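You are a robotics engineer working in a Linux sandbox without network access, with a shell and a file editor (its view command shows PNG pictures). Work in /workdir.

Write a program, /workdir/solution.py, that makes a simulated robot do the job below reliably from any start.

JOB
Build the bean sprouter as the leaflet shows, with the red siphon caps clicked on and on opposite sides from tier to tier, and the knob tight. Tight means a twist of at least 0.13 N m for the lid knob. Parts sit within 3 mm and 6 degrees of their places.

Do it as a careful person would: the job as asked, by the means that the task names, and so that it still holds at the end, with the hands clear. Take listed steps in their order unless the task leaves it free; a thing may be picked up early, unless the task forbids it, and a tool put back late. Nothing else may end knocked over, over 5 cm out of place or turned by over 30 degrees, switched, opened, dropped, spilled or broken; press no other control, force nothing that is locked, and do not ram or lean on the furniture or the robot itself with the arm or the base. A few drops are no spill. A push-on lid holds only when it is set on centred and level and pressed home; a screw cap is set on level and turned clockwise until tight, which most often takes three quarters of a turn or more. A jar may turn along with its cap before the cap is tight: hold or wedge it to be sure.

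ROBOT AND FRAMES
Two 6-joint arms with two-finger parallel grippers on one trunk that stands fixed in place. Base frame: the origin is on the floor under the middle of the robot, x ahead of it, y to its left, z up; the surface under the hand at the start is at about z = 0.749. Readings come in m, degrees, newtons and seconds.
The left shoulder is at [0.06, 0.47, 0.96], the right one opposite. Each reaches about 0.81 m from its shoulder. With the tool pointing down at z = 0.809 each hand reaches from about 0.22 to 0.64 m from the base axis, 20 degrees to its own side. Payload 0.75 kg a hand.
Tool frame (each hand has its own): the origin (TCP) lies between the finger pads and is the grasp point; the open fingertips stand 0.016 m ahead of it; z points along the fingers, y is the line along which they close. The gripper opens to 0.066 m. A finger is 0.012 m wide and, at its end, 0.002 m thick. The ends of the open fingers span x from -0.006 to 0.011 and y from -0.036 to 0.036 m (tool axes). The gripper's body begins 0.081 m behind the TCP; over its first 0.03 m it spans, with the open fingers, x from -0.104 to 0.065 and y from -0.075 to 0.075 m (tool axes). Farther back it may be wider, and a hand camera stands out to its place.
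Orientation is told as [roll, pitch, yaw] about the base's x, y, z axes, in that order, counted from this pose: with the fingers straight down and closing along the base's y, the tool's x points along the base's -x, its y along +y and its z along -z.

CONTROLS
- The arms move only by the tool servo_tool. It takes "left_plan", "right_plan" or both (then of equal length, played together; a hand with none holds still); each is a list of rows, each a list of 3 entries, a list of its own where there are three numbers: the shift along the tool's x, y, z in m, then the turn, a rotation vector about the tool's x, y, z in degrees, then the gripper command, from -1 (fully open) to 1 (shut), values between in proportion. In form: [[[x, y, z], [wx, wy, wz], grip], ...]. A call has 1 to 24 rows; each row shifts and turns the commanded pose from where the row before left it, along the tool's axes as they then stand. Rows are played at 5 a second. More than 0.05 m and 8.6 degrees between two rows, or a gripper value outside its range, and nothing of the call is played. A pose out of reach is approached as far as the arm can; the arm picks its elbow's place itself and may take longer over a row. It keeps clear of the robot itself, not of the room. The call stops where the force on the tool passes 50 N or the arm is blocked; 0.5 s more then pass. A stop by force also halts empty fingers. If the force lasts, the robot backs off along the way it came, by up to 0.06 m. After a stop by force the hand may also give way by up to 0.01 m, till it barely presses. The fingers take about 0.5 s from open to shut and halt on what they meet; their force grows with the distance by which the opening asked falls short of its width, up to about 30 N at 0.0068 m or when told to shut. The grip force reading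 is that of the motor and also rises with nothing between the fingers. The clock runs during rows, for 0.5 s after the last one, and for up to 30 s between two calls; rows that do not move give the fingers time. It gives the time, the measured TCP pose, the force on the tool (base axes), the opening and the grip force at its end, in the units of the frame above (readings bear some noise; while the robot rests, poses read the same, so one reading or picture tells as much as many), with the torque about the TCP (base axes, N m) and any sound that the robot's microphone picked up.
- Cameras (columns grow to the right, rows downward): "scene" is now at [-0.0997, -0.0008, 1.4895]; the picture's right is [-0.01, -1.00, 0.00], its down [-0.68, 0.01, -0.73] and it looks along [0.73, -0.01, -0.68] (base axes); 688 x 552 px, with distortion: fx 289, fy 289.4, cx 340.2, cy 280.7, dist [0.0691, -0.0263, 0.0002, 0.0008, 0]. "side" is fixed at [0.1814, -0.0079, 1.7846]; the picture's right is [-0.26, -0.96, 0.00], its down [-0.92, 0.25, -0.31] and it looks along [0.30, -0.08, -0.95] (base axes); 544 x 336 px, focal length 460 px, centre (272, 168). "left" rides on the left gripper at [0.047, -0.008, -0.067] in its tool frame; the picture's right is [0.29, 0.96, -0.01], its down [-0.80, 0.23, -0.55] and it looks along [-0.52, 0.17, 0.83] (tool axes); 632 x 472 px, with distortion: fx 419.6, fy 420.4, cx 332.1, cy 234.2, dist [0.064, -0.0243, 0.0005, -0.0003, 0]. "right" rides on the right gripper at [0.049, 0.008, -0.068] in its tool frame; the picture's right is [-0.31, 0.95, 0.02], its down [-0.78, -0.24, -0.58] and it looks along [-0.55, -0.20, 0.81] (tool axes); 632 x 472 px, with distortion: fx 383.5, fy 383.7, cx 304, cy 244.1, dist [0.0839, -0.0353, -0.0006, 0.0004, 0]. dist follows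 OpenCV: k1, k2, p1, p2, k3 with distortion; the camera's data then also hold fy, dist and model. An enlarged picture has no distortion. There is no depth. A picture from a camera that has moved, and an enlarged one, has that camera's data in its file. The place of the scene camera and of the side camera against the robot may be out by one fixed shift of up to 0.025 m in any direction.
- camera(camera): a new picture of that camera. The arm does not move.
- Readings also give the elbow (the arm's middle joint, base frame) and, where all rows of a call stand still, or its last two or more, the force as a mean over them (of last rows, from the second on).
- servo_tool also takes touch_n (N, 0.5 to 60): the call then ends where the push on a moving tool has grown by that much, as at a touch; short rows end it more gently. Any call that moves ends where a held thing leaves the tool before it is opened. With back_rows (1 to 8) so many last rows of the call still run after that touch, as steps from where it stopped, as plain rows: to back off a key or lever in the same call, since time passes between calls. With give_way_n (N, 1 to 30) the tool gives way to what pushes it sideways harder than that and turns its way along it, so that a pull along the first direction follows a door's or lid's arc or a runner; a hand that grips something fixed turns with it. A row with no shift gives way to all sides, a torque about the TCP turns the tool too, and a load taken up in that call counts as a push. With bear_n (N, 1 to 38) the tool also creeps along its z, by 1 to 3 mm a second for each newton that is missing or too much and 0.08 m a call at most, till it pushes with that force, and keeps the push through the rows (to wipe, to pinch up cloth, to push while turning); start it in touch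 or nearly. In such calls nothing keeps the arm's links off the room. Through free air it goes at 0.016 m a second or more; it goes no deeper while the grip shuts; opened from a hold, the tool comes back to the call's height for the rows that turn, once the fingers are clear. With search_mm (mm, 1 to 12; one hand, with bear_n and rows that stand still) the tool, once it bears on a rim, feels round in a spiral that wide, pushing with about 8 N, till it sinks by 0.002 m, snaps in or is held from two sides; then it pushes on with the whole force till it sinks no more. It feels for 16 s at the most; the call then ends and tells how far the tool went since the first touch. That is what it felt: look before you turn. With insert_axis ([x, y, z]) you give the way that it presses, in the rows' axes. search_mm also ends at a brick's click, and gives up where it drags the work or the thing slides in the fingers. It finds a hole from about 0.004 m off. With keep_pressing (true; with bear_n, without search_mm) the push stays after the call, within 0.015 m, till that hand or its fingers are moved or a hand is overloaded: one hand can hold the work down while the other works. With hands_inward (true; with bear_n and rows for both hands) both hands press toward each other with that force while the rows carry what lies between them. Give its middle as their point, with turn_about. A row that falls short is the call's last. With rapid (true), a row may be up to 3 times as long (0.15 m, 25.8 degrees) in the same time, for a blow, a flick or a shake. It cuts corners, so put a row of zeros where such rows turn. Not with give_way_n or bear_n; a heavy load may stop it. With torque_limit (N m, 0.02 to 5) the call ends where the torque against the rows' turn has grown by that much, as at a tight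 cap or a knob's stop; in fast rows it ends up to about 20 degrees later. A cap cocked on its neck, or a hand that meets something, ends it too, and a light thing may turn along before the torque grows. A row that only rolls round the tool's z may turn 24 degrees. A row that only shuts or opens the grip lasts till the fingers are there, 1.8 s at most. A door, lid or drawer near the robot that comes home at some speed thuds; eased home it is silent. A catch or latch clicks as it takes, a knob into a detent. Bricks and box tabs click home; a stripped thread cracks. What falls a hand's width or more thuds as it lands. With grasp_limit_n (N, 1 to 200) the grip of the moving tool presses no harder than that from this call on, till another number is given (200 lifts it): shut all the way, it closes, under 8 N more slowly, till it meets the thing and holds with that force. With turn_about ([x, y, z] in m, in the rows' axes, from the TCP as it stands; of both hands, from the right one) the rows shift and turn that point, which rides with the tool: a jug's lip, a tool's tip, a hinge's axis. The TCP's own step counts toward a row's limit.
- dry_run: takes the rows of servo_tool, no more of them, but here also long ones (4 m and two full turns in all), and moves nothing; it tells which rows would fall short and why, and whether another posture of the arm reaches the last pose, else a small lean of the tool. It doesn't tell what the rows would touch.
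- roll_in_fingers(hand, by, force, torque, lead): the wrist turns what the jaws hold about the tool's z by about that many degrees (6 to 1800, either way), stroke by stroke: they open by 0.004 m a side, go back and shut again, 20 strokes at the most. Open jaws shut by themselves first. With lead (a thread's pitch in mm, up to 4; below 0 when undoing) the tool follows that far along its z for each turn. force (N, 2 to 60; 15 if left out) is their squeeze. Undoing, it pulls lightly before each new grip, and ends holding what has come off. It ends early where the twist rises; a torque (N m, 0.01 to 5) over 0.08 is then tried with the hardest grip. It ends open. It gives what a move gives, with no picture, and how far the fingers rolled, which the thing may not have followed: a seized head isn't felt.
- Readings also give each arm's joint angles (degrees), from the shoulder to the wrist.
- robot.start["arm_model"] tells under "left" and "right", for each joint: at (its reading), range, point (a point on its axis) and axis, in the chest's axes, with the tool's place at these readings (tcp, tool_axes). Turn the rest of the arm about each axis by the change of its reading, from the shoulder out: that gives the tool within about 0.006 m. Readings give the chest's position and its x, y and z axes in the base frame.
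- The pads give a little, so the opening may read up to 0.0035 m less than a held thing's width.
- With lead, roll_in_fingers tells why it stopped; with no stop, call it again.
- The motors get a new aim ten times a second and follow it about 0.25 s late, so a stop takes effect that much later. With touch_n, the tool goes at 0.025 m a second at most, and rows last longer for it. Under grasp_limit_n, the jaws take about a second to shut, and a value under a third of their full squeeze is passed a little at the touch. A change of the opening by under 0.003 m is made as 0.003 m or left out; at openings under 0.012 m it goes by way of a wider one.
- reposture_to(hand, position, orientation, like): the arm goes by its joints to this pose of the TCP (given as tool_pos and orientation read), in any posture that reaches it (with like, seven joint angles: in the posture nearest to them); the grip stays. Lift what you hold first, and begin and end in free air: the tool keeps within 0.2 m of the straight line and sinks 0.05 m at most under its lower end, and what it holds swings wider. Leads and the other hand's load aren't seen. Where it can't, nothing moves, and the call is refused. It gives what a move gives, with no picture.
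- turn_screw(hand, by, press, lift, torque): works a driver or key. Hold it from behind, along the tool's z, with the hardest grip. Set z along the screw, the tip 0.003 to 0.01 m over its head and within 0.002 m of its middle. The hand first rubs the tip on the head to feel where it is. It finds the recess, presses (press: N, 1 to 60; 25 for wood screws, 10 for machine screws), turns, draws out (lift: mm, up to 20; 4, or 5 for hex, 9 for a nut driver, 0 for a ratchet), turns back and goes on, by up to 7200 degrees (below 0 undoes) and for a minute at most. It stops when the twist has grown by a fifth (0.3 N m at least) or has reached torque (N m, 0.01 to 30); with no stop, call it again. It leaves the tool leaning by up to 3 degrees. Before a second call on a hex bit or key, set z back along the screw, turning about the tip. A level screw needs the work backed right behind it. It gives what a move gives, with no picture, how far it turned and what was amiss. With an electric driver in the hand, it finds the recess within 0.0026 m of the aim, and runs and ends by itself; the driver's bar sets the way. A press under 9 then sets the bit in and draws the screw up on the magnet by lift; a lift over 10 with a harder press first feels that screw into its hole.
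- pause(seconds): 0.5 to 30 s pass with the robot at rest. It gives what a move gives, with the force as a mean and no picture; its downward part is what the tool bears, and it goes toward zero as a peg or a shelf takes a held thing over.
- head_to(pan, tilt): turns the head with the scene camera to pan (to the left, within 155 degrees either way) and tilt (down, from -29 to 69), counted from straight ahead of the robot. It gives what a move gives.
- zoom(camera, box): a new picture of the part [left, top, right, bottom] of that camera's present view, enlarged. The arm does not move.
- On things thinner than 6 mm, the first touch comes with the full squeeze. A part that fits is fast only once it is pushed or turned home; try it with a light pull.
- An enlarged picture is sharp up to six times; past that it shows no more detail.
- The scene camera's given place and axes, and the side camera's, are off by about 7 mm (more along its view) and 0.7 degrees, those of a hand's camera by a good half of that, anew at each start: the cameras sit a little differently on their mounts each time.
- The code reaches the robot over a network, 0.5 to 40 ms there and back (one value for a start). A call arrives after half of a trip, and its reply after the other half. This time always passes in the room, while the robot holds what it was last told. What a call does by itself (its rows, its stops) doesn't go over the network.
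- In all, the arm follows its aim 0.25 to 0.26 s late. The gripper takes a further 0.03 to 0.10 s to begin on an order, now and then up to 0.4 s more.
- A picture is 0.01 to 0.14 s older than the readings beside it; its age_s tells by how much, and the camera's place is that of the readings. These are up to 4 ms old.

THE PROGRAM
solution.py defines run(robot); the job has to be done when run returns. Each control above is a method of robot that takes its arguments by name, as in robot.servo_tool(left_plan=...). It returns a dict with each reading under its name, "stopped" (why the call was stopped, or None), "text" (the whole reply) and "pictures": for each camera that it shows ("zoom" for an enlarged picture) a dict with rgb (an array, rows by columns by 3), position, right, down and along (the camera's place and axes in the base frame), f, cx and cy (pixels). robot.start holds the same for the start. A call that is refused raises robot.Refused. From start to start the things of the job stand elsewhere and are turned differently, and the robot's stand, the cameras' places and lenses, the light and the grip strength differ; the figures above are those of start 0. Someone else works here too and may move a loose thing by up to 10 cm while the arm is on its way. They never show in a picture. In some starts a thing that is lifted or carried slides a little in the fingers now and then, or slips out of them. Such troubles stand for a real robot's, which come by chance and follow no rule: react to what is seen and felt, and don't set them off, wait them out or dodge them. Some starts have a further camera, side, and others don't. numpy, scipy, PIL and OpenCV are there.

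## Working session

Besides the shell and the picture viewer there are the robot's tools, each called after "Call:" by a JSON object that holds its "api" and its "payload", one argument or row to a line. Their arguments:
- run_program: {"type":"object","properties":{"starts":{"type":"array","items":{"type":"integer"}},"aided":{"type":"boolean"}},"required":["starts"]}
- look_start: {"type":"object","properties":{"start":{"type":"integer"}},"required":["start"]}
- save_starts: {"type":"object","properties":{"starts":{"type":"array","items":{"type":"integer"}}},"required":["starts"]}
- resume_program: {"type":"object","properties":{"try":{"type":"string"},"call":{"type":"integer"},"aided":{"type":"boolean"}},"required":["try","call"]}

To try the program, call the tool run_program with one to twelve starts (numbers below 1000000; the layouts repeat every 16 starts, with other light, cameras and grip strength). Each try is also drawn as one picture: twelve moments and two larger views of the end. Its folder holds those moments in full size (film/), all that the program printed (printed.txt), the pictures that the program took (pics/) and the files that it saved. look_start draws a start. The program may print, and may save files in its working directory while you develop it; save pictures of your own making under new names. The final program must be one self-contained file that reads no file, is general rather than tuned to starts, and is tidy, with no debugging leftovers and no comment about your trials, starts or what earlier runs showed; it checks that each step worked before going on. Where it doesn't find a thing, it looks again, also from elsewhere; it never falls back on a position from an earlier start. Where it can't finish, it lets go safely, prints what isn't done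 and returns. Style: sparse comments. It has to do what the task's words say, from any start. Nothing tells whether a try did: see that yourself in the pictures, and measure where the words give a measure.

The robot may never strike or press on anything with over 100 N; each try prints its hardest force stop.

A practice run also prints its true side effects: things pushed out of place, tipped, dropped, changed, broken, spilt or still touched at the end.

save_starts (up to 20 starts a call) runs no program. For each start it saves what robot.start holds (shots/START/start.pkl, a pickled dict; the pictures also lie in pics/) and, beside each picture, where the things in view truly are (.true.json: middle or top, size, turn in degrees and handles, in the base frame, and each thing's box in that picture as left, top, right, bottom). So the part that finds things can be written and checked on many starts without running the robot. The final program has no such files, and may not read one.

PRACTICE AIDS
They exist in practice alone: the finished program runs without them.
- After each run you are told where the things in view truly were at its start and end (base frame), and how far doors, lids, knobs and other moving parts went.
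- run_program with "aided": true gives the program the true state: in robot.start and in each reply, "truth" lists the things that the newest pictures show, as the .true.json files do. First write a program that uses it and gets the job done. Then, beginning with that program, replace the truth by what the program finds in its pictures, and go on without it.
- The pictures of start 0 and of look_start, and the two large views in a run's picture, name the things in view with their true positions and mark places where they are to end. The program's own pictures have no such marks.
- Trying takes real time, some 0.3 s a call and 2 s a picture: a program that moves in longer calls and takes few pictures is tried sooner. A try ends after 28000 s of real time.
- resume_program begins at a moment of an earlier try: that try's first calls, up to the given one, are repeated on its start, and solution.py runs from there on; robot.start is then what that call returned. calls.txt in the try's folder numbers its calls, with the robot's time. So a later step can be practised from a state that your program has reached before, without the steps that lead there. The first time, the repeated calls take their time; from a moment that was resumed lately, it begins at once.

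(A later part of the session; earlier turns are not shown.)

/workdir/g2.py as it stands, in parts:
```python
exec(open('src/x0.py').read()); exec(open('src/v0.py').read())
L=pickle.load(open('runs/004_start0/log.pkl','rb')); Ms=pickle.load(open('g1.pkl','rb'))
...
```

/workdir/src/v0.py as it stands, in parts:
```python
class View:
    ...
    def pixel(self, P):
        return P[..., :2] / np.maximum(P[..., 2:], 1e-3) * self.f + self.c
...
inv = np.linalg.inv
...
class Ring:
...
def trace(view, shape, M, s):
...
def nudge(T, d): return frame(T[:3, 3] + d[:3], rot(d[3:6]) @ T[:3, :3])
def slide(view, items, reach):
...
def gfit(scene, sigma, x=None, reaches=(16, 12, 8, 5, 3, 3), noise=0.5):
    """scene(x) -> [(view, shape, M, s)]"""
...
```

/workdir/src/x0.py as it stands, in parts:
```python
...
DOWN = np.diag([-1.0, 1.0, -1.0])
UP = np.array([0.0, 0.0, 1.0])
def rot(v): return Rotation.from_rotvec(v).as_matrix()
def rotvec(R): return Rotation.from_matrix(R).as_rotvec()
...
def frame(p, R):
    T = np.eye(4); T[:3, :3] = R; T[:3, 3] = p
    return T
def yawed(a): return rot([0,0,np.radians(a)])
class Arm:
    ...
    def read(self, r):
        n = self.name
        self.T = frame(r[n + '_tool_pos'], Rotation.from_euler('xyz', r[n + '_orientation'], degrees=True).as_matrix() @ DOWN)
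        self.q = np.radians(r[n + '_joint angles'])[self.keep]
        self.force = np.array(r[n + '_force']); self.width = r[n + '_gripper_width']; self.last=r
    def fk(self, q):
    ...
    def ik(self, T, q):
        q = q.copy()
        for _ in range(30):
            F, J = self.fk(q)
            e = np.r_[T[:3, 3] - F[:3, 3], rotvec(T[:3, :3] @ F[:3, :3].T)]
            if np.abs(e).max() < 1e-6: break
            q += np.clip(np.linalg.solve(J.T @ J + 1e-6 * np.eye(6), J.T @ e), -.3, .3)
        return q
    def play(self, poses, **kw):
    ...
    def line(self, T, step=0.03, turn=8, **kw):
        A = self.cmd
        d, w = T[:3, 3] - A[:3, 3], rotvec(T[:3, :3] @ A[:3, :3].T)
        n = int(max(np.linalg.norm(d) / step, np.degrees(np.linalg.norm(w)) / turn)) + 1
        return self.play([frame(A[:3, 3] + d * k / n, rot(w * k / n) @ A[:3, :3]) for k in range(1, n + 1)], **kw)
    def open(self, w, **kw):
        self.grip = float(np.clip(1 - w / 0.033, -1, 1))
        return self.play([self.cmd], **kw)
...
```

```bash
cd /workdir
cat > k1.py <<'E'
import sys
exec(open('src/x0.py').read()); exec(open('src/v0.py').read())
ring=Ring('green',.055,.008,[(0,0),(.003,0),(.003,-.003),(0,-.003)])
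for st in (6,12):
  L=pickle.load(open(f'runs/005_start{st}/log.pkl','rb')); out=[]
  for i,e in enumerate(L):
    v=View(e['pic'])
    tr=[t for t in e['truth'] if t['name']=='seed tray']
    if not tr: continue
    s=tr[0]['size'][0]/.11
    Ts=[frame(np.array(t['centre'])+UP*.021*s,yawed(t['yaw'])) for t in tr]
    k=np.argmin([np.linalg.norm(v.pixel((inv(v.T)@T)[:3,3])-v.c+[0,.2*v.f[0]]) for T in Ts]); T=Ts[k]
    M=inv(v.T)@T
    _,u,n=trace(v,ring,M,s); d=slide(v,[('green',u,n)],60)
    M=frame([0,0,0],rot([-d[1]/v.f[1],d[0]/v.f[0],0]))@M
    sc=lambda x:[(v,ring,nudge(M,x),s)]
    x,r,C=gfit(sc,[.02]*3+[.1]*3,reaches=(24,20,16,12,8,5,3,3))
    M=nudge(M,x); Tc=T@inv(M)
    if i%6==0: print(st,i,e['cam'],len(r),np.median(abs(r)).round(2),((Tc[:3,3]-v.T[:3,3])*1e3).round(1),np.degrees(rotvec(Tc[:3,:3]@v.T[:3,:3].T)).round(1))
    if len(r)>110: out.append(dict(i=i,cam=e['cam'],M=M,C=C,T=T,s=s,Tc=v.T,arm=e['arms'][e['cam']],cmd=e['cmd'],key=tuple(tr[k]['centre'][:2])))
  pickle.dump(out,open(f'k{st}.pkl','wb')); print(len(out))
E
python3 k1.py
cat > k2.py <<'E'
exec(open('src/x0.py').read()); exec(open('src/v0.py').read())
from scipy.optimize import least_squares
np.set_printoptions(precision=2)
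class Rb: pass
def torque(a,q):
    T,J=a.fk(q); tau=np.zeros(6)
    Jc=J[:3]+np.cross(J[3:].T,-T[:3,2]*.11).T
    Jw=J[:3]+np.cross(J[3:].T,-T[:3,2]*.2).T
    return -Jc[2],-Jw[2]
for st in (6,12):
  rb=Rb(); rb.start=pickle.load(open(f'shots/{st}/start.pkl','rb'))
  for h in('left','right'):
    a=Arm(rb,h); D=[d for d in pickle.load(open(f'k{st}.pkl','rb')) if d['cam']==h]
    keys=sorted({d['key'] for d in D})
    for d in D:
        d['q']=a.ik(d['arm'][0],d['arm'][1]); d['X']=inv(d['arm'][0])@d['Tc']; d['tau']=torque(a,d['q']); d['W']=np.linalg.cholesky(inv(d['C']+np.diag([1e-4]*3+[1e-3]*3)**2)).T
    for name,use in[('off',[1,0,0,0]),('off+sag',[1,1,0,0]),('+gback',[1,1,1,0]),('+mback',[1,1,0,1]),('all',[1,1,1,1])]:
        sig=np.r_[[.04]*6,np.array([.1,.1,.1,.3,.3,.3])*use[1]+1e-9,[.02*use[2]+1e-9]*6,[.02*use[3]+1e-9]*6,[.004]*3,[.008]*3,.003,[.0004,.0004,.0004,.001,.001,.005]*len(keys)]
        def err(z):
            x=z*sig; o=[]
            for d in D:
                q=d['q']+x[:6]+x[6:12]*d['tau'][0]+x[12:18]*np.tanh(d['tau'][0]/.005)+x[18:24]*np.tanh((d['cmd']-d['q'])/.003)
                Tc=a.fk(q)[0]@nudge(d['X'],x[24:30]); k=keys.index(d['key'])
                M=inv(Tc)@nudge(d['T'],x[31+6*k:37+6*k])
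                o.append(np.r_[M[:3,3]-d['M'][:3,3]*(1+x[30]),rotvec(M[:3,:3]@d['M'][:3,:3].T)])
            return np.array(o)
        f=lambda z:np.r_[(err(z)/([.0007]*3+[.005]*3)).ravel(),z]
        z=least_squares(f,np.zeros(len(sig)),loss='soft_l1',f_scale=2,max_nfev=8).x; x=z*sig; e=err(z)
        print(st,h,name,len(D),'rms',np.sqrt((e**2).mean(0))*([1e3]*3+[57.3]*3))
        if name in('off+sag','all'): print('   off',np.degrees(x[:6]),'sag',np.degrees(x[6:12]),'gb',np.degrees(x[12:18]),'mb',np.degrees(x[18:24]),'mount',x[24:27]*1e3,np.degrees(x[27:30]),x[30].round(4))
E
python3 k2.py
```

```text
6 0 left 184 0.13 [-1.1 -0.4 -1.6] [ 1.3 -0.2  0.8]
6 6 left 184 0.17 [-0.6 -2.2 -1.4] [1.3 0.5 0.2]
6 12 left 184 0.27 [6.2 3.4 0.4] [ 0.2 -0.6  0.6]
6 18 left 107 0.28 [-36.8 -31.7  -2.8] [ 2.2 -9.3  0.2]
6 24 left 184 0.18 [ 3.2  3.6 -1.8] [ 0.9 -0.1  0.6]
6 30 right 184 0.28 [ 1.6  4.3 -2.2] [ 0.2 -2.1  1.2]
6 36 right 172 0.22 [-2.1  1.5 -5.1] [ 1.4 -1.3  1.7]
6 42 right 184 0.11 [-2.4  4.2 -8. ] [ 0.7 -2.4  2. ]
6 48 right 166 0.19 [ 1.7  2.3 -2.4] [-0.1 -2.2  0.9]
6 54 right 182 0.18 [-0.9  5.6 -5.9] [-0.2 -2.7  1.4]
59
12 0 left 179 0.12 [  5.2 -11.2   1.7] [ 3.1  1.1 -6.2]
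12 6 left 184 0.18 [ 8.5  9.8 -2.7] [ 3.8 -0.7 -6.7]
12 12 left 175 0.09 [ 7.9 -9.2  0.3] [ 3.1  1.3 -6.4]
12 18 left 83 0.55 [-51.2  73.8 -15.6] [-17.5  -5.5  -7. ]
12 24 left 175 0.14 [13.5 -4.   1. ] [ 3.3  1.  -6.9]
12 30 right 174 0.21 [-4.3  6.7 -1.6] [-1.4 -2.8  6.7]
12 36 right 165 0.18 [-4.   3.4 -2. ] [-1.3 -3.4  6.8]
12 42 right 184 0.14 [ 0.1  6.2 -2.7] [-1.6 -3.4  6.4]
12 48 right 184 0.1 [ 0.1  6.6 -1.2] [-2.  -3.4  6.5]
12 54 right 184 0.34 [-2.4  3.2 -0.7] [-0.3 -2.7  7.4]
54
6 left off 29 rms [0.2  0.29 0.45 0.26 0.17 0.09]
6 left off+sag 29 rms [0.22 0.27 0.34 0.23 0.18 0.11]
   off [ 0.3   0.6  -0.3  -1.11  0.77  1.13] sag [-0.   -1.5  -0.4   2.23  0.95 -0.02] gb [ 0.  0. -0. -0. -0.  0.] mb [ 0.  0. -0.  0.  0. -0.] mount [-2.11 -0.02  3.48] [-0.08  0.08 -0.03] 0.0039
6 left +gback 29 rms [0.22 0.27 0.34 0.23 0.18 0.11]
6 left +mback 29 rms [0.23 0.27 0.33 0.23 0.18 0.11]
6 left all 29 rms [0.22 0.27 0.33 0.23 0.18 0.11]
   off [ 0.28  0.46 -0.24 -1.11  0.76  1.1 ] sag [-0.   -1.41 -0.38  3.32  3.26 -0.02] gb [-0.    0.11 -0.06 -0.01 -0.04 -0.02] mb [ 0.02 -0.02 -0.01 -0.02 -0.02  0.02] mount [-2.08 -0.01  3.49] [-0.07  0.07 -0.03] 0.0036
6 right off 30 rms [0.97 0.94 0.75 0.13 0.23 0.11]
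6 right off+sag 30 rms [0.43 0.42 0.49 0.23 0.34 0.22]
   off [ 0.83 -1.79  1.28 -0.67 -3.07 -0.4 ] sag [ 0.    3.01  0.81  7.09 -3.88  0.  ] gb [ 0.  0. -0. -0. -0.  0.] mb [-0. -0.  0. -0.  0.  0.] mount [-2.01  0.39  0.92] [ 0.26  0.25 -0.02] 0.0002
6 right +gback 30 rms [0.67 0.66 0.74 0.37 0.5  0.35]
6 right +mback 30 rms [0.52 0.51 0.45 0.29 0.45 0.3 ]
6 right all 30 rms [0.5  0.48 0.48 0.29 0.44 0.29]
   off [ 0.78 -0.59  0.76 -0.52 -2.79 -0.45] sag [-0.    0.63  0.88  1.5  -1.46  0.  ] gb [-0.   -0.15  0.19  0.12 -0.03  0.  ] mb [ 0.02  0.08 -0.07  0.14 -0.09  0.  ] mount [-1.14 -0.17  0.9 ] [ 0.09  0.06 -0.02] 0.0002
12 left off 24 rms [0.89 0.92 0.89 0.29 0.23 0.18]
12 left off+sag 24 rms [0.76 1.03 0.89 0.35 0.26 0.17]
   off [ 1.39  1.31 -0.83 -3.72  1.89 -4.36] sag [ 0.   -0.93 -1.34 -6.44  1.02  0.  ] gb [-0.  0. -0. -0. -0.  0.] mb [ 0. -0. -0.  0. -0. -0.] mount [-7.81  3.25  1.54] [-0.13 -0.24  0.16] 0.0007
12 left +gback 24 rms [0.53 0.67 0.59 0.34 0.25 0.16]
12 left +mback 24 rms [0.43 0.5  0.54 0.32 0.22 0.18]
12 left all 24 rms [0.89 1.16 0.6  0.28 0.22 0.17]
   off [ 1.43  1.74 -0.69 -3.03  1.84 -3.73] sag [ 0.   -3.08 -0.85 -0.5  -0.12  0.  ] gb [-0.    0.44 -0.17 -0.07  0.11  0.  ] mb [-0.04  0.02 -0.01  0.71  0.06 -0.57] mount [-6.99  2.25  1.69] [-0.11 -0.18  0.14] 0.0009
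12 right off 30 rms [0.64 0.44 0.64 0.18 0.2  0.18]
12 right off+sag 30 rms [0.37 0.37 0.54 0.17 0.18 0.1 ]
   off [ 2.53 -2.12  0.89 -3.97 -2.92 -2.87] sag [ 0.    5.24  1.02 10.49  1.7  -0.01] gb [ 0.  0.  0.  0. -0. -0.] mb [-0.  0.  0.  0. -0.  0.] mount [-2.04  3.64 -1.32] [ 0.4   0.29 -0.14] -0.0019
12 right +gback 30 rms [0.35 0.38 0.54 0.17 0.18 0.1 ]
12 right +mback 30 rms [0.34 0.33 0.52 0.16 0.19 0.11]
12 right all 30 rms [0.32 0.35 0.52 0.16 0.18 0.11]
   off [ 2.55 -1.7   0.71 -3.98 -2.89 -2.91] sag [ 0.    5.18  0.95  8.    2.62 -0.  ] gb [ 0.   -0.41  0.18  0.05 -0.02 -0.  ] mb [ 0.   -0.   -0.    0.07 -0.01  0.03] mount [-2.07  3.58 -1.16] [ 0.39  0.26 -0.14] -0.0018
```

```bash
cd /workdir
cat > src/e3.py <<'E'
def run(robot):
    a=Arm(robot,'right'); D=[]
    def go(qs,tag):
        r=a.play([a.fk(q)[0] for q in qs])
        q=a.ik(a.T,a.q); J=a.fk(q)[1]
        D.append((tag,qs[-1].copy(),q,J.T@np.r_[a.force,r['right_torque']],a.q.copy(),r['t']))
    for p,Rm in [((0.37,-0.07,0.86),yawed(20)@DOWN),((0.4,-0.4,0.95),yawed(20)@DOWN)]:
        a.line(frame(p,Rm),step=.015)
        q0=a.ik(a.cmd,a.q)
        amp=np.radians([1,1.8,1.8,1.2,1.2,1.2])*[1,-1,1,1,1,1]
        for t in np.r_[np.arange(0,1,.04),np.arange(1,-1,-.04),np.arange(-1,0,.1)]:
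            go([q0+amp*t],'ramp')
        for k in range(3):
          for sg in (1,-1):
            go([q0+amp*sg*t*2 for t in np.linspace(-1,1,[4,9,24][k])],f'swing{k}'); go([q0+amp*sg*2],'wait')
    pickle.dump(D,open('d.pkl','wb'))
E
cat src/x0.py src/e3.py > solution.py
```

```text
(no output)
```

Call:
{"api": "run_program", "payload": {
  "starts": [0,12]
}}

```text
start 0: the program ran to its end; ended at 178 s after 196 calls; force stops 0; side effects: none; picture: runs/006_start0/film.png
truly, at the start (base frame, m): sprouter basin middle [0.501, -0.119, 0.772], turned 106.0 degrees; seed tray middle [0.527, 0.276, 0.788], turned 31.0 degrees; seed divider middle [0.575, -0.252, 0.781], turned 95.0 degrees; seed tray middle [0.521, 0.121, 0.788], turned 91.0 degrees; seed divider middle [0.572, -0.319, 0.781], turned 103.0 degrees; seed tray middle [0.392, 0.121, 0.788], turned 176.0 degrees; seed divider middle [0.594, -0.377, 0.781], turned -128.0 degrees; water tank middle [0.445, -0.449, 0.789], turned -90.0 degrees; sprouter lid middle [0.371, 0.252, 0.783], turned -100.0 degrees; siphon cap middle [0.363, -0.284, 0.778], turned 17.0 degrees; siphon cap middle [0.392, -0.323, 0.778], turned -41.0 degrees; siphon cap middle [0.425, -0.274, 0.778], turned -115.0 degrees; siphon cap middle [0.437, -0.325, 0.778], turned 171.0 degrees; lid knob middle [0.562, -0.429, 0.778], turned 116.0 degrees; fittings board middle [0.507, -0.362, 0.763], turned -77.0 degrees; seed tray board middle [0.455, 0.195, 0.758], turned -96.0 degrees
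truly, at the end (base frame, m): sprouter basin middle [0.501, -0.119, 0.772], turned 106.0 degrees; seed tray middle [0.527, 0.276, 0.788], turned 31.0 degrees; seed divider middle [0.575, -0.252, 0.781], turned 95.0 degrees; seed tray middle [0.521, 0.121, 0.788], turned 91.0 degrees; seed divider middle [0.572, -0.319, 0.781], turned 103.0 degrees; seed tray middle [0.392, 0.121, 0.788], turned 176.0 degrees; seed divider middle [0.594, -0.377, 0.781], turned -128.0 degrees; water tank middle [0.445, -0.449, 0.789], turned -90.0 degrees; sprouter lid middle [0.371, 0.252, 0.783], turned -100.0 degrees; siphon cap middle [0.363, -0.284, 0.778], turned 17.0 degrees; siphon cap middle [0.392, -0.323, 0.778], turned -41.0 degrees; siphon cap middle [0.425, -0.274, 0.778], turned -115.0 degrees; siphon cap middle [0.437, -0.325, 0.778], turned 171.0 degrees; lid knob middle [0.562, -0.429, 0.778], turned 116.0 degrees; fittings board middle [0.507, -0.362, 0.763], turned -77.0 degrees; seed tray board middle [0.455, 0.195, 0.758], turned -96.0 degrees

start 12: the program ran to its end; ended at 175 s after 196 calls; force stops 0; side effects: none; picture: runs/006_start12/film.png
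truly, at the start (base frame, m): sprouter basin middle [0.434, 0.033, 0.773], turned 30.0 degrees; seed tray middle [0.316, -0.364, 0.791], turned -82.0 degrees; seed divider middle [0.437, -0.237, 0.783], turned -58.0 degrees; seed tray middle [0.386, 0.322, 0.793], turned -171.0 degrees; seed divider middle [0.429, -0.288, 0.783], turned 123.0 degrees; seed tray middle [0.54, 0.355, 0.793], turned 81.0 degrees; seed divider middle [0.432, -0.349, 0.783], turned 90.0 degrees; water tank middle [0.53, 0.204, 0.793], turned -72.0 degrees; sprouter lid middle [0.401, 0.192, 0.788], turned 102.0 degrees; siphon cap middle [0.237, -0.228, 0.78], turned -32.0 degrees; siphon cap middle [0.258, -0.267, 0.78], turned 123.0 degrees; siphon cap middle [0.31, -0.229, 0.78], turned 138.0 degrees; siphon cap middle [0.356, -0.255, 0.78], turned -36.0 degrees; lid knob middle [0.433, -0.404, 0.78], turned -10.0 degrees; fittings board middle [0.378, -0.317, 0.764], turned -85.0 degrees; seed tray board middle [0.465, 0.269, 0.761], turned -87.0 degrees
truly, at the end (base frame, m): sprouter basin middle [0.434, 0.033, 0.773], turned 30.0 degrees; seed tray middle [0.316, -0.364, 0.791], turned -82.0 degrees; seed divider middle [0.437, -0.237, 0.783], turned -58.0 degrees; seed tray middle [0.386, 0.322, 0.793], turned -171.0 degrees; seed divider middle [0.429, -0.288, 0.783], turned 123.0 degrees; seed tray middle [0.54, 0.355, 0.793], turned 81.0 degrees; seed divider middle [0.432, -0.349, 0.783], turned 90.0 degrees; water tank middle [0.53, 0.204, 0.793], turned -72.0 degrees; sprouter lid middle [0.401, 0.192, 0.788], turned 102.0 degrees; siphon cap middle [0.237, -0.228, 0.78], turned -32.0 degrees; siphon cap middle [0.258, -0.267, 0.78], turned 123.0 degrees; siphon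 cap middle [0.31, -0.229, 0.78], turned 138.0 degrees; siphon cap middle [0.356, -0.255, 0.78], turned -36.0 degrees; lid knob middle [0.433, -0.404, 0.78], turned -10.0 degrees; fittings board middle [0.378, -0.317, 0.764], turned -85.0 degrees; porridge oats box middle [0.535, -0.647, 0.866], turned -57.0 degrees
```

```bash
cd /workdir; python3 -c "import matplotlib; print(matplotlib.__version__)"; cat > p1.py <<'E'
import pickle,numpy as np,cv2
np.set_printoptions(precision=2,suppress=True,linewidth=200)
M=np.full((4*260,6*260,3),255,np.uint8)
for a,st in enumerate((0,12)):
    D=pickle.load(open(f'runs/006_start{st}/d.pkl','rb')); n=len(D)//2
    for b in range(2):
        E=D[b*n:(b+1)*n]; R=[e for e in E if e[0]=='ramp']
        c=np.degrees([e[1] for e in R]); q=np.degrees([e[2] for e in R]); tau=np.array([e[3] for e in R]); c0=c[0].copy()
        print(st,b,'q',c0,'K',np.array([np.polyfit(np.radians(c[:,j]-q[:,j]),tau[:,j],1) for j in range(6)]).T.ravel())
        for e in E:
            if e[0]!='ramp' and b==0: print('  ',e[0],np.degrees(e[1]-e[2]))
        for j in range(6):
            P=np.c_[j*260+130+(c[:,j]-c0[j])*65,(2*a+b)*260+130-(q[:,j]-c0[j])*100].astype(np.int32)
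            cv2.polylines(M,[P],False,(200,0,0),1,cv2.LINE_AA)
            for p in P: cv2.circle(M,tuple(p.tolist()),1,(0,0,255),-1)
            cv2.rectangle(M,(j*260+65,(2*a+b)*260+30),(j*260+195,(2*a+b)*260+230),(200,200,200))
cv2.imwrite('pics/m.png',M)
E
python3 p1.py
```

```text
0 0 q [52.23 36.33 74.51  0.03 69.2  32.17] K [ -24.39   27.06 -109.54  -13.45  -31.99   -2.49    0.05    0.44    0.98    0.08    0.42   -0.  ]
   swing0 [ 0.15 -2.15  0.81  0.39 -0.19  0.16]
   wait [ 0.13 -2.04  0.63  0.24 -0.14  0.1 ]
   swing0 [-0.2   0.05  0.06 -0.04 -0.89 -0.39]
   wait [-0.2  -0.14  0.22  0.01 -0.77 -0.32]
   swing1 [ 0.05 -2.07  0.73  0.63 -0.22  0.09]
   wait [ 0.05 -2.05  0.69  0.57 -0.28  0.11]
   swing1 [-0.13 -0.09  0.15  0.09 -1.01 -0.27]
   wait [-0.14 -0.16  0.24  0.14 -0.95 -0.3 ]
   swing2 [ 0.23 -2.1   0.66  0.17 -0.06  0.32]
   wait [ 0.22 -2.09  0.64  0.17 -0.05  0.31]
   swing2 [-0.12  0.08 -0.36  0.02 -0.4  -0.35]
   wait [-0.09  0.03 -0.28  0.01 -0.42  0.08]
0 1 q [ 11.64   1.52 109.7   -0.01  68.82  -8.4 ] K [ -19.1    20.42 -225.49  -16.26 -215.     -1.41    0.08    0.4     0.88   -0.09   -0.68    0.01]
12 0 q [52.23 36.32 74.5   0.03 69.22 32.17] K [ -33.19   23.8  -170.07  -13.94  -99.52   -3.91    0.01    0.3     0.58    0.13    0.57   -0.  ]
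   swing0 [ 0.18 -1.88  0.44  0.62  0.38  0.32]
   wait [ 0.18 -1.84  0.23  0.55  0.46  0.25]
   swing0 [-0.1   0.38 -0.54  0.21 -0.39  0.  ]
   wait [-0.09  0.33 -0.53  0.46 -0.14  0.  ]
   swing1 [ 0.18 -1.86  0.07  0.59  0.49  0.44]
   wait [ 0.17 -1.89  0.12  0.55  0.26  0.35]
   swing1 [-0.21  0.23 -0.21  0.42 -0.46 -0.39]
   wait [-0.23  0.12 -0.06  0.51 -0.54 -0.44]
   swing2 [-0.   -1.78  0.11  0.85  0.57  0.17]
   wait [-0.01 -1.63 -0.2   0.79  0.65  0.19]
   swing2 [-0.12  0.47 -0.61  0.22 -0.19 -0.03]
   wait [-0.11  0.46 -0.58  0.22 -0.2  -0.02]
12 1 q [ 11.64   1.51 109.7   -0.    68.85  -8.4 ] K [ -15.63   15.74 -217.01  -11.33 -172.63   -1.2     0.06    0.33   -0.08   -0.07    0.78    0.01]Traceback (most recent call last):
  File "<string>", line 1, in <module>
    import matplotlib; print(matplotlib.__version__)
    ^^^^^^^^^^^^^^^^^
ModuleNotFoundError: No module named 'matplotlib'
```

View /workdir/pics/m.png

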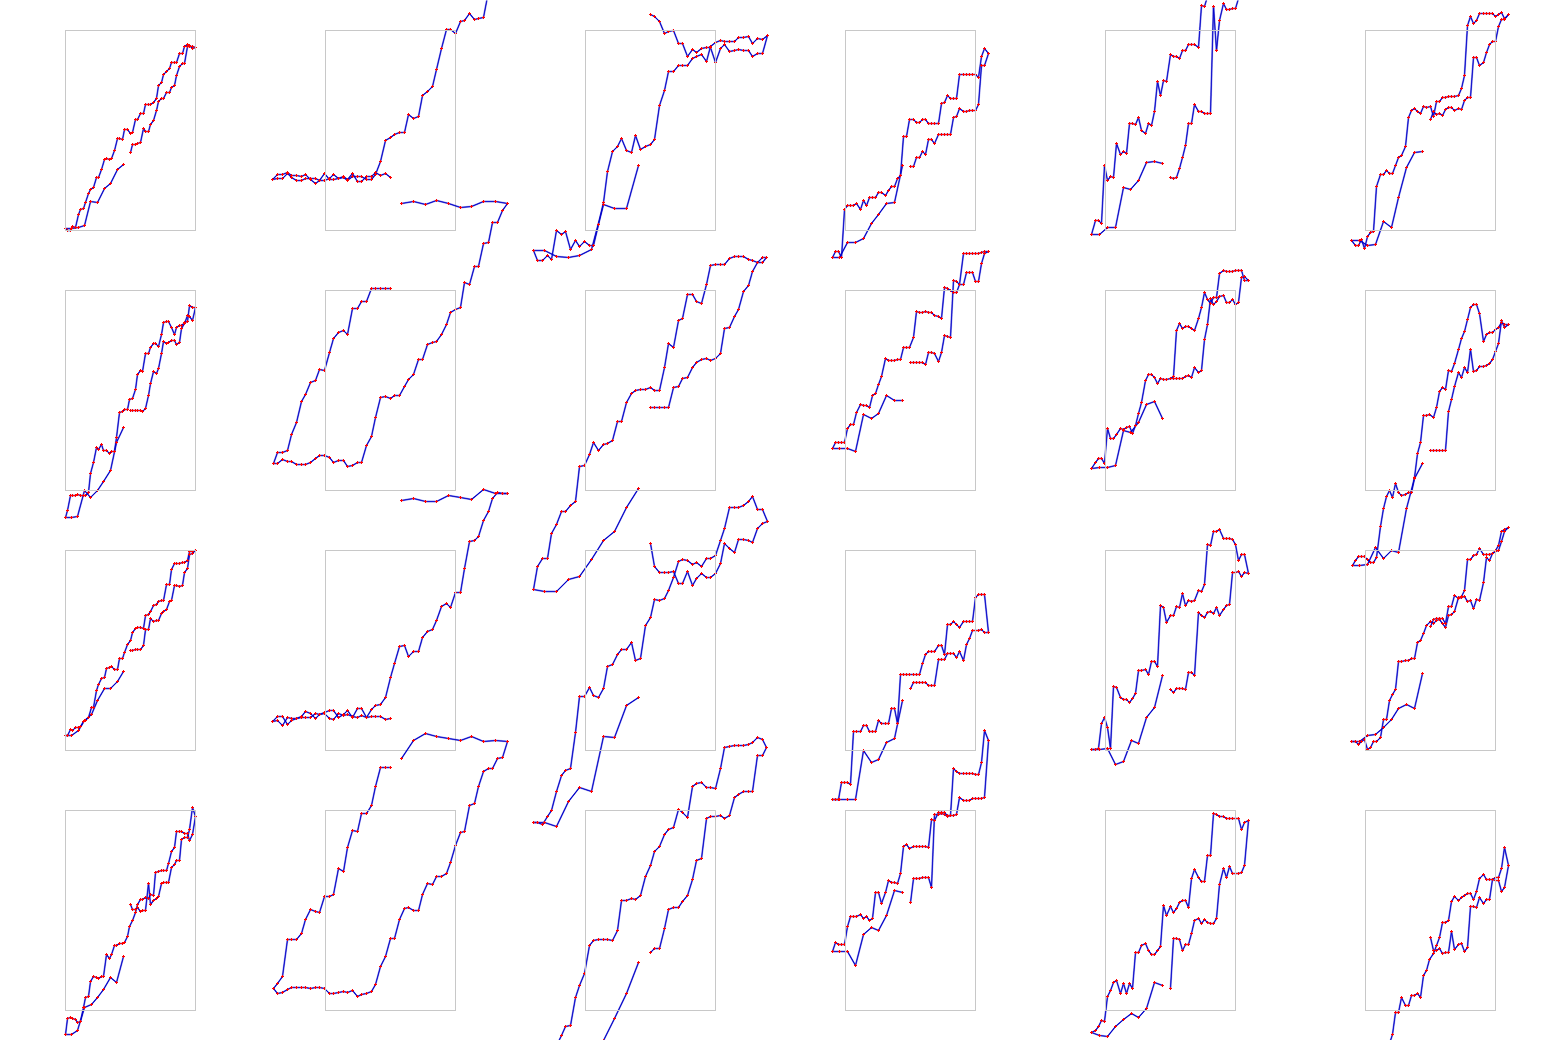

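```bash
cd /workdir; cat > p2.py <<'E'
import pickle,numpy as np
np.set_printoptions(precision=2,suppress=True,linewidth=200,floatmode='fixed',sign=' ')
D=pickle.load(open(f'runs/006_start0/d.pkl','rb')); n=len(D)//2
R=[e for e in D[:n] if e[0]=='ramp']; c0=R[0][1]
for e in R[24:76:2]: print(np.degrees(e[1]-c0),np.degrees(e[2]-c0),np.degrees(e[4]-e[2]),e[3])
E
python3 p2.py
```

```text
[ 0.96 -1.73  1.73  1.15  1.15  1.15] [ 0.83 -0.45  0.77  0.64  1.32  1.10] [ 0.04  0.02  0.03  0.03 -0.02  0.02] [-0.18 -0.70 -2.06 -0.11 -1.39 -0.04]
[ 0.96 -1.73  1.73  1.15  1.15  1.15] [ 0.81 -0.48  0.90  0.82  1.83  1.12] [ 0.06  0.05 -0.01 -0.05  0.07  0.01] [-0.05  0.23 -0.64 -0.05 -0.70 -0.04]
[ 0.88 -1.58  1.58  1.06  1.06  1.06] [ 0.85 -0.44  0.86  0.52  1.77  1.16] [ 0.02  0.01  0.03  0.05  0.03 -0.03] [-0.66 -0.16 -0.65 -0.23 -0.36  0.02]
[ 0.80 -1.44  1.44  0.96  0.96  0.96] [ 0.76 -0.51  0.92  0.55  1.64  1.16] [ 0.01  0.08 -0.03  0.02  0.06 -0.04] [ 0.56  0.28  0.44  0.25  0.28  0.01]
[ 0.72 -1.30  1.30  0.86  0.86  0.86] [ 0.67 -0.49  0.89  0.55  1.65  1.17] [ 0.00  0.06 -0.09  0.02  0.04 -0.04] [ 0.05  1.21  2.21  0.08  1.21  0.03]
[ 0.64 -1.15  1.15  0.77  0.77  0.77] [ 0.67 -0.49  0.89  0.55  1.65  1.17] [ 0.00  0.06 -0.09  0.02  0.04 -0.04] [ 0.27  0.70  1.27  0.13  0.78  0.00]
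[ 0.56 -1.01  1.01  0.67  0.67  0.67] [ 0.59 -0.50  0.88  0.32  1.34  1.07] [-0.01  0.07 -0.09 -0.04 -0.05  0.06] [-0.11 -0.01  0.16 -0.03  0.19  0.00]
[ 0.48 -0.86  0.86  0.58  0.58  0.58] [ 0.47 -0.45  0.68  0.34  1.35  1.05] [ 0.00  0.02  0.01 -0.07 -0.05 -0.02] [ 0.56  1.50  2.37  0.29  1.17  0.04]
[ 0.40 -0.72  0.72  0.48  0.48  0.48] [ 0.31 -0.48  0.73  0.27  1.25  0.41] [-0.04  0.05 -0.04  0.01  0.05 -0.08] [-0.20  1.08  2.05 -0.10  1.19  0.01]
[ 0.32 -0.58  0.58  0.38  0.38  0.38] [ 0.26 -0.47  0.64  0.07  0.85  0.33] [ 0.01  0.04  0.05  0.01 -0.06 -0.01] [-0.08  0.79  1.59 -0.01  0.97 -0.02]
[ 0.24 -0.43  0.43  0.29  0.29  0.29] [ 0.26 -0.47  0.64  0.07  0.85  0.33] [ 0.01  0.04  0.05  0.01 -0.06 -0.01] [ 0.10  0.91  2.27  0.07  1.49  0.02]
[ 0.16 -0.29  0.29  0.19  0.19  0.19] [ 0.17 -0.49  0.58  0.10  0.80  0.33] [ 0.01  0.06  0.01 -0.03 -0.00 -0.00] [ 0.05  0.91  2.19  0.07  1.42  0.05]
[ 0.08 -0.14  0.14  0.10  0.10  0.10] [ 0.11 -0.32  0.25  0.07  0.74  0.28] [-0.04 -0.01 -0.05 -0.00  0.06  0.04] [ 0.19  1.14  2.54  0.11  1.55  0.01]
[ 0.00  0.00  0.00 -0.00  0.00  0.00] [-0.03 -0.08 -0.15  0.11  0.75  0.23] [ 0.01  0.05 -0.06 -0.03  0.04 -0.01] [-0.01  1.13  2.70  0.02  1.62  0.01]
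[-0.08  0.14 -0.14 -0.10 -0.10 -0.10] [ 0.01 -0.03 -0.19 -0.07  0.50  0.23] [-0.04  0.00 -0.02  0.04 -0.00 -0.01] [ 0.01 -0.13  1.10  0.02  1.02 -0.02]
[-0.16  0.29 -0.29 -0.19 -0.19 -0.19] [-0.08  0.15 -0.23 -0.48  0.48  0.18] [-0.04 -0.08  0.02 -0.04  0.01  0.04] [ 0.28  0.40  1.50  0.15  1.09  0.02]
[-0.24  0.43 -0.43 -0.29 -0.29 -0.29] [-0.20  0.14 -0.08 -0.57  0.04  0.20] [-0.02  0.04 -0.13  0.04  0.05  0.03] [ 0.17  1.19  2.76  0.10  1.71  0.01]
[-0.32  0.58 -0.58 -0.38 -0.38 -0.38] [-0.30  0.39 -0.21 -0.66 -0.03 -0.16] [-0.03  0.08 -0.10  0.03  0.13 -0.01] [ 0.11  0.83  2.23  0.13  1.49  0.01]
[-0.40  0.72 -0.72 -0.48 -0.48 -0.48] [-0.29  0.60 -0.72 -0.62  0.13 -0.27] [-0.03 -0.03  0.01 -0.00 -0.03  0.10] [-0.15  1.07  2.55  0.01  1.54  0.01]
[-0.48  0.86 -0.86 -0.58 -0.58 -0.58] [-0.47  1.01 -1.15 -0.68  0.06 -0.43] [-0.05 -0.04  0.04  0.05  0.03 -0.04] [ 0.55  0.75  2.27  0.23  1.44  0.00]
[-0.56  1.01 -1.01 -0.67 -0.67 -0.67] [-0.58  0.97 -1.11 -0.76 -0.24 -0.41] [-0.05  0.01  0.01  0.03  0.03 -0.07] [ 0.59 -0.14  0.32  0.26  0.40  0.03]
[-0.64  1.15 -1.15 -0.77 -0.77 -0.77] [-0.63  1.10 -1.10 -0.79 -0.24 -0.45] [ 0.01  0.08 -0.00  0.07  0.04 -0.03] [ 0.03  0.99  2.49  0.06  1.58  0.01]
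[-0.72  1.30 -1.30 -0.86 -0.86 -0.86] [-0.79  1.11 -1.02 -0.76 -0.48 -1.01] [-0.04  0.07 -0.09 -0.07  0.08 -0.06] [-0.01  0.56  1.93  0.04  1.36  0.03]
[-0.80  1.44 -1.44 -0.96 -0.96 -0.96] [-0.84  1.12 -1.01 -0.76 -0.51 -1.07] [ 0.02  0.05 -0.10 -0.07  0.10 -0.00] [ 0.25  0.10  1.72  0.17  1.38  0.07]
[-0.88  1.58 -1.58 -1.06 -1.06 -1.06] [-0.97  1.38 -1.25 -1.27 -0.94 -1.10] [-0.06 -0.01 -0.06  0.04  0.04 -0.08] [-0.00 -0.18  0.61  0.02  0.67 -0.01]
[-0.96  1.73 -1.73 -1.15 -1.15 -1.15] [-1.00  1.49 -1.31 -1.21 -0.91 -1.15] [-0.02 -0.02  0.00 -0.01  0.00 -0.02] [-0.04  0.51  2.31  0.01  1.62 -0.01]
```

```bash
cd /workdir; cat > src/e3.py <<'E'
def run(robot):
    a=Arm(robot,'right'); D=[]
    def go(qs,tag):
        r=a.play([a.fk(q)[0] for q in qs])
        q=a.ik(a.T,a.q); J=a.fk(q)[1]
        D.append((tag,qs[-1].copy(),q,np.r_[a.force,r['right_torque']],a.q.copy(),r['t']))
    a.line(frame((0.37,-0.07,0.86),yawed(20)@DOWN),step=.015)
    q0=a.ik(a.cmd,a.q)
    for j in range(6):
        amp=np.radians([1.5,3,3,2,2,2])*np.eye(6)[j]
        for t in np.r_[np.arange(0,1,.05),np.arange(1,-1,-.05),np.arange(-1,0.01,.05)]:
            go([q0+amp*t],j)
    pickle.dump(D,open('d.pkl','wb'))
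E
cat src/x0.py src/e3.py > solution.py
```

```text
(no output)
```

Call:
{"api": "run_program", "payload": {
  "starts": [0],
  "aided": true
}}

```text
start 0: the program ran to its end; ended at 358 s after 487 calls; force stops 0; side effects: none; picture: runs/007_start0/film.png
truly, at the start (base frame, m): sprouter basin middle [0.501, -0.119, 0.772], turned 106.0 degrees; seed tray middle [0.527, 0.276, 0.788], turned 31.0 degrees; seed divider middle [0.575, -0.252, 0.781], turned 95.0 degrees; seed tray middle [0.521, 0.121, 0.788], turned 91.0 degrees; seed divider middle [0.572, -0.319, 0.781], turned 103.0 degrees; seed tray middle [0.392, 0.121, 0.788], turned 176.0 degrees; seed divider middle [0.594, -0.377, 0.781], turned -128.0 degrees; water tank middle [0.445, -0.449, 0.789], turned -90.0 degrees; sprouter lid middle [0.371, 0.252, 0.783], turned -100.0 degrees; siphon cap middle [0.363, -0.284, 0.778], turned 17.0 degrees; siphon cap middle [0.392, -0.323, 0.778], turned -41.0 degrees; siphon cap middle [0.425, -0.274, 0.778], turned -115.0 degrees; siphon cap middle [0.437, -0.325, 0.778], turned 171.0 degrees; lid knob middle [0.562, -0.429, 0.778], turned 116.0 degrees; fittings board middle [0.507, -0.362, 0.763], turned -77.0 degrees; seed tray board middle [0.455, 0.195, 0.758], turned -96.0 degrees
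truly, at the end (base frame, m): sprouter basin middle [0.501, -0.119, 0.772], turned 106.0 degrees; seed tray middle [0.527, 0.276, 0.788], turned 31.0 degrees; seed divider middle [0.575, -0.252, 0.781], turned 95.0 degrees; seed tray middle [0.521, 0.121, 0.788], turned 91.0 degrees; seed divider middle [0.572, -0.319, 0.781], turned 103.0 degrees; seed tray middle [0.392, 0.121, 0.788], turned 176.0 degrees; seed divider middle [0.594, -0.377, 0.781], turned -128.0 degrees; water tank middle [0.445, -0.449, 0.789], turned -90.0 degrees; sprouter lid middle [0.371, 0.252, 0.783], turned -100.0 degrees; siphon cap middle [0.363, -0.284, 0.778], turned 17.0 degrees; siphon cap middle [0.392, -0.323, 0.778], turned -41.0 degrees; siphon cap middle [0.425, -0.274, 0.778], turned -115.0 degrees; siphon cap middle [0.437, -0.325, 0.778], turned 171.0 degrees; lid knob middle [0.562, -0.429, 0.778], turned 116.0 degrees; seed tray board middle [0.455, 0.195, 0.758], turned -96.0 degrees; fittings board middle [0.507, -0.362, 0.763], turned -77.0 degrees
```

```bash
cd /workdir; cat > p1.py <<'E'
import pickle,numpy as np,cv2
M=np.full((2*400,3*420,3),255,np.uint8)
D=pickle.load(open(f'runs/007_start0/d.pkl','rb')); c0=np.degrees(D[0][1])
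cols=[(0,0,0),(0,0,255),(0,160,0),(255,0,0),(200,0,200),(0,160,200)]
for j in range(6):
    R=[e for e in D if e[0]==j]
    c=np.degrees([e[1] for e in R])-c0; q=np.degrees([e[2] for e in R])-c0
    o=np.array([j%3*420+210,j//3*400+200])
    cv2.rectangle(M,tuple((o-60).tolist()),tuple((o+60).tolist()),(200,200,200))
    for k in range(6):
        cv2.polylines(M,[(o+np.c_[c[:,j],-q[:,k]]*60).astype(np.int32)],False,cols[k],1,cv2.LINE_AA)
cv2.imwrite('pics/m.png',M)
E
python3 p1.py
```

```text
(no output)
```

View /workdir/pics/m.png

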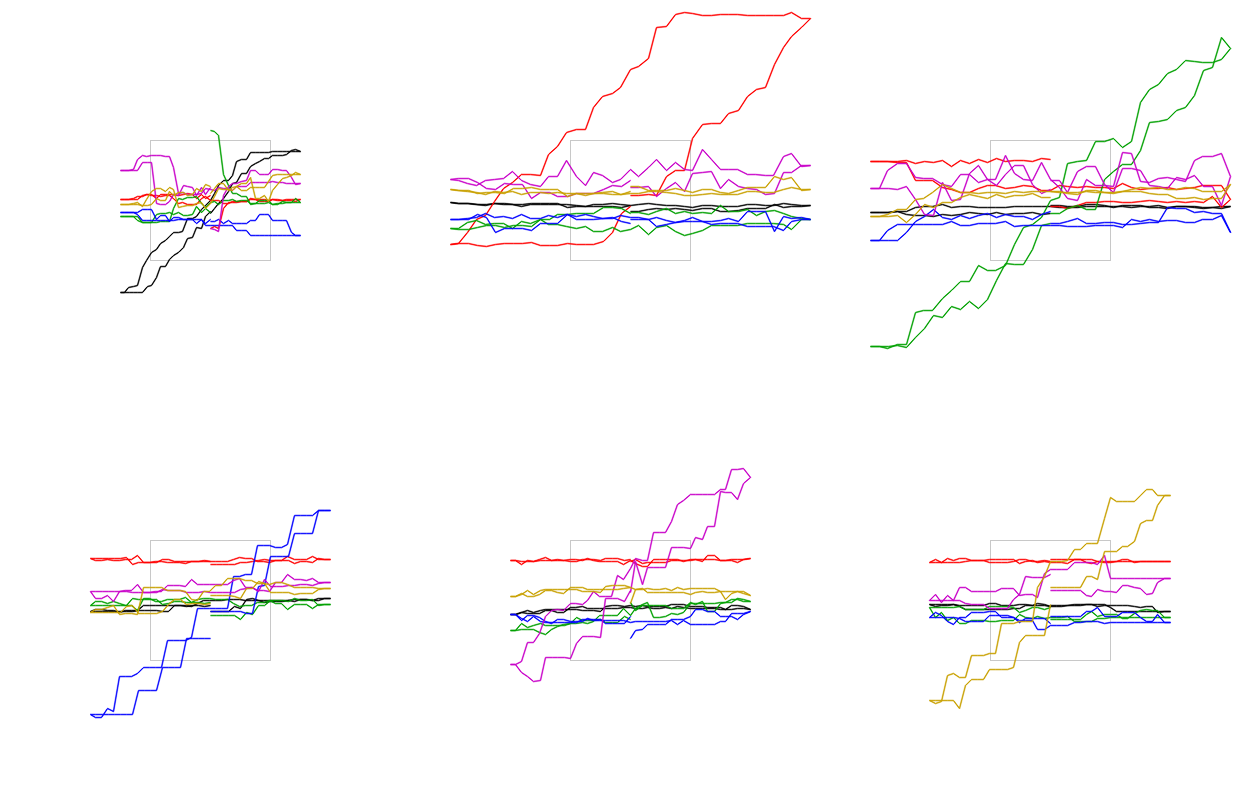

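```bash
cd /workdir; cat > src/e3.py <<'E'
def run(robot):
    np.set_printoptions(precision=1,floatmode='fixed',linewidth=250)
    a=Arm(robot,'right'); rng=np.random.default_rng(0)
    T=frame((0.37,-0.07,0.86),yawed(20)@DOWN); B=yawed(52).T
    a.line(T,step=.015)
    o=[]
    for i in range(30): a.play([T]); o.append(B@(a.T-T)[:3,3]*1e3)
    print('zero rows\n',np.array(o).T); o=[]
    for i in range(15): a.read(robot.pause(seconds=.7)); o.append(B@(a.T-T)[:3,3]*1e3)
    print('pause\n',np.array(o).T); o=[]
    for i in range(30): a.play([nudge(T,np.r_[0,0,1e-5*(i%2),0,0,0])]); o.append(B@(a.T-T)[:3,3]*1e3)
    print('tiny rows\n',np.array(o).T); o=[]
    for i in range(30): a.play([nudge(T,np.r_[0,0,0,0,0,.01]),T]); o.append(B@(a.T-T)[:3,3]*1e3)
    print('roll wiggle\n',np.array(o).T); o=[]
    for i in range(15):
        a.line(nudge(T,np.r_[0,0,.03,0,0,0]),step=.01); a.line(T,step=.004); o.append(B@(a.T-T)[:3,3]*1e3)
    print('repeat descents\n',np.array(o).T); o=[]
    for k in range(2):
        a.line(nudge(T,np.r_[0,0,.05,0,0,0]),step=.01)
        for z in np.arange(.05,-.011,-.002): a.play([nudge(T,np.r_[0,0,z,0,0,0])]); o.append(B@(a.T-T)[:3,3]*1e3)
        print('stepped descent\n',np.array(o).T); o=[]
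E
cat src/x0.py src/v0.py src/e3.py > solution.py
```

```text
(no output)
```

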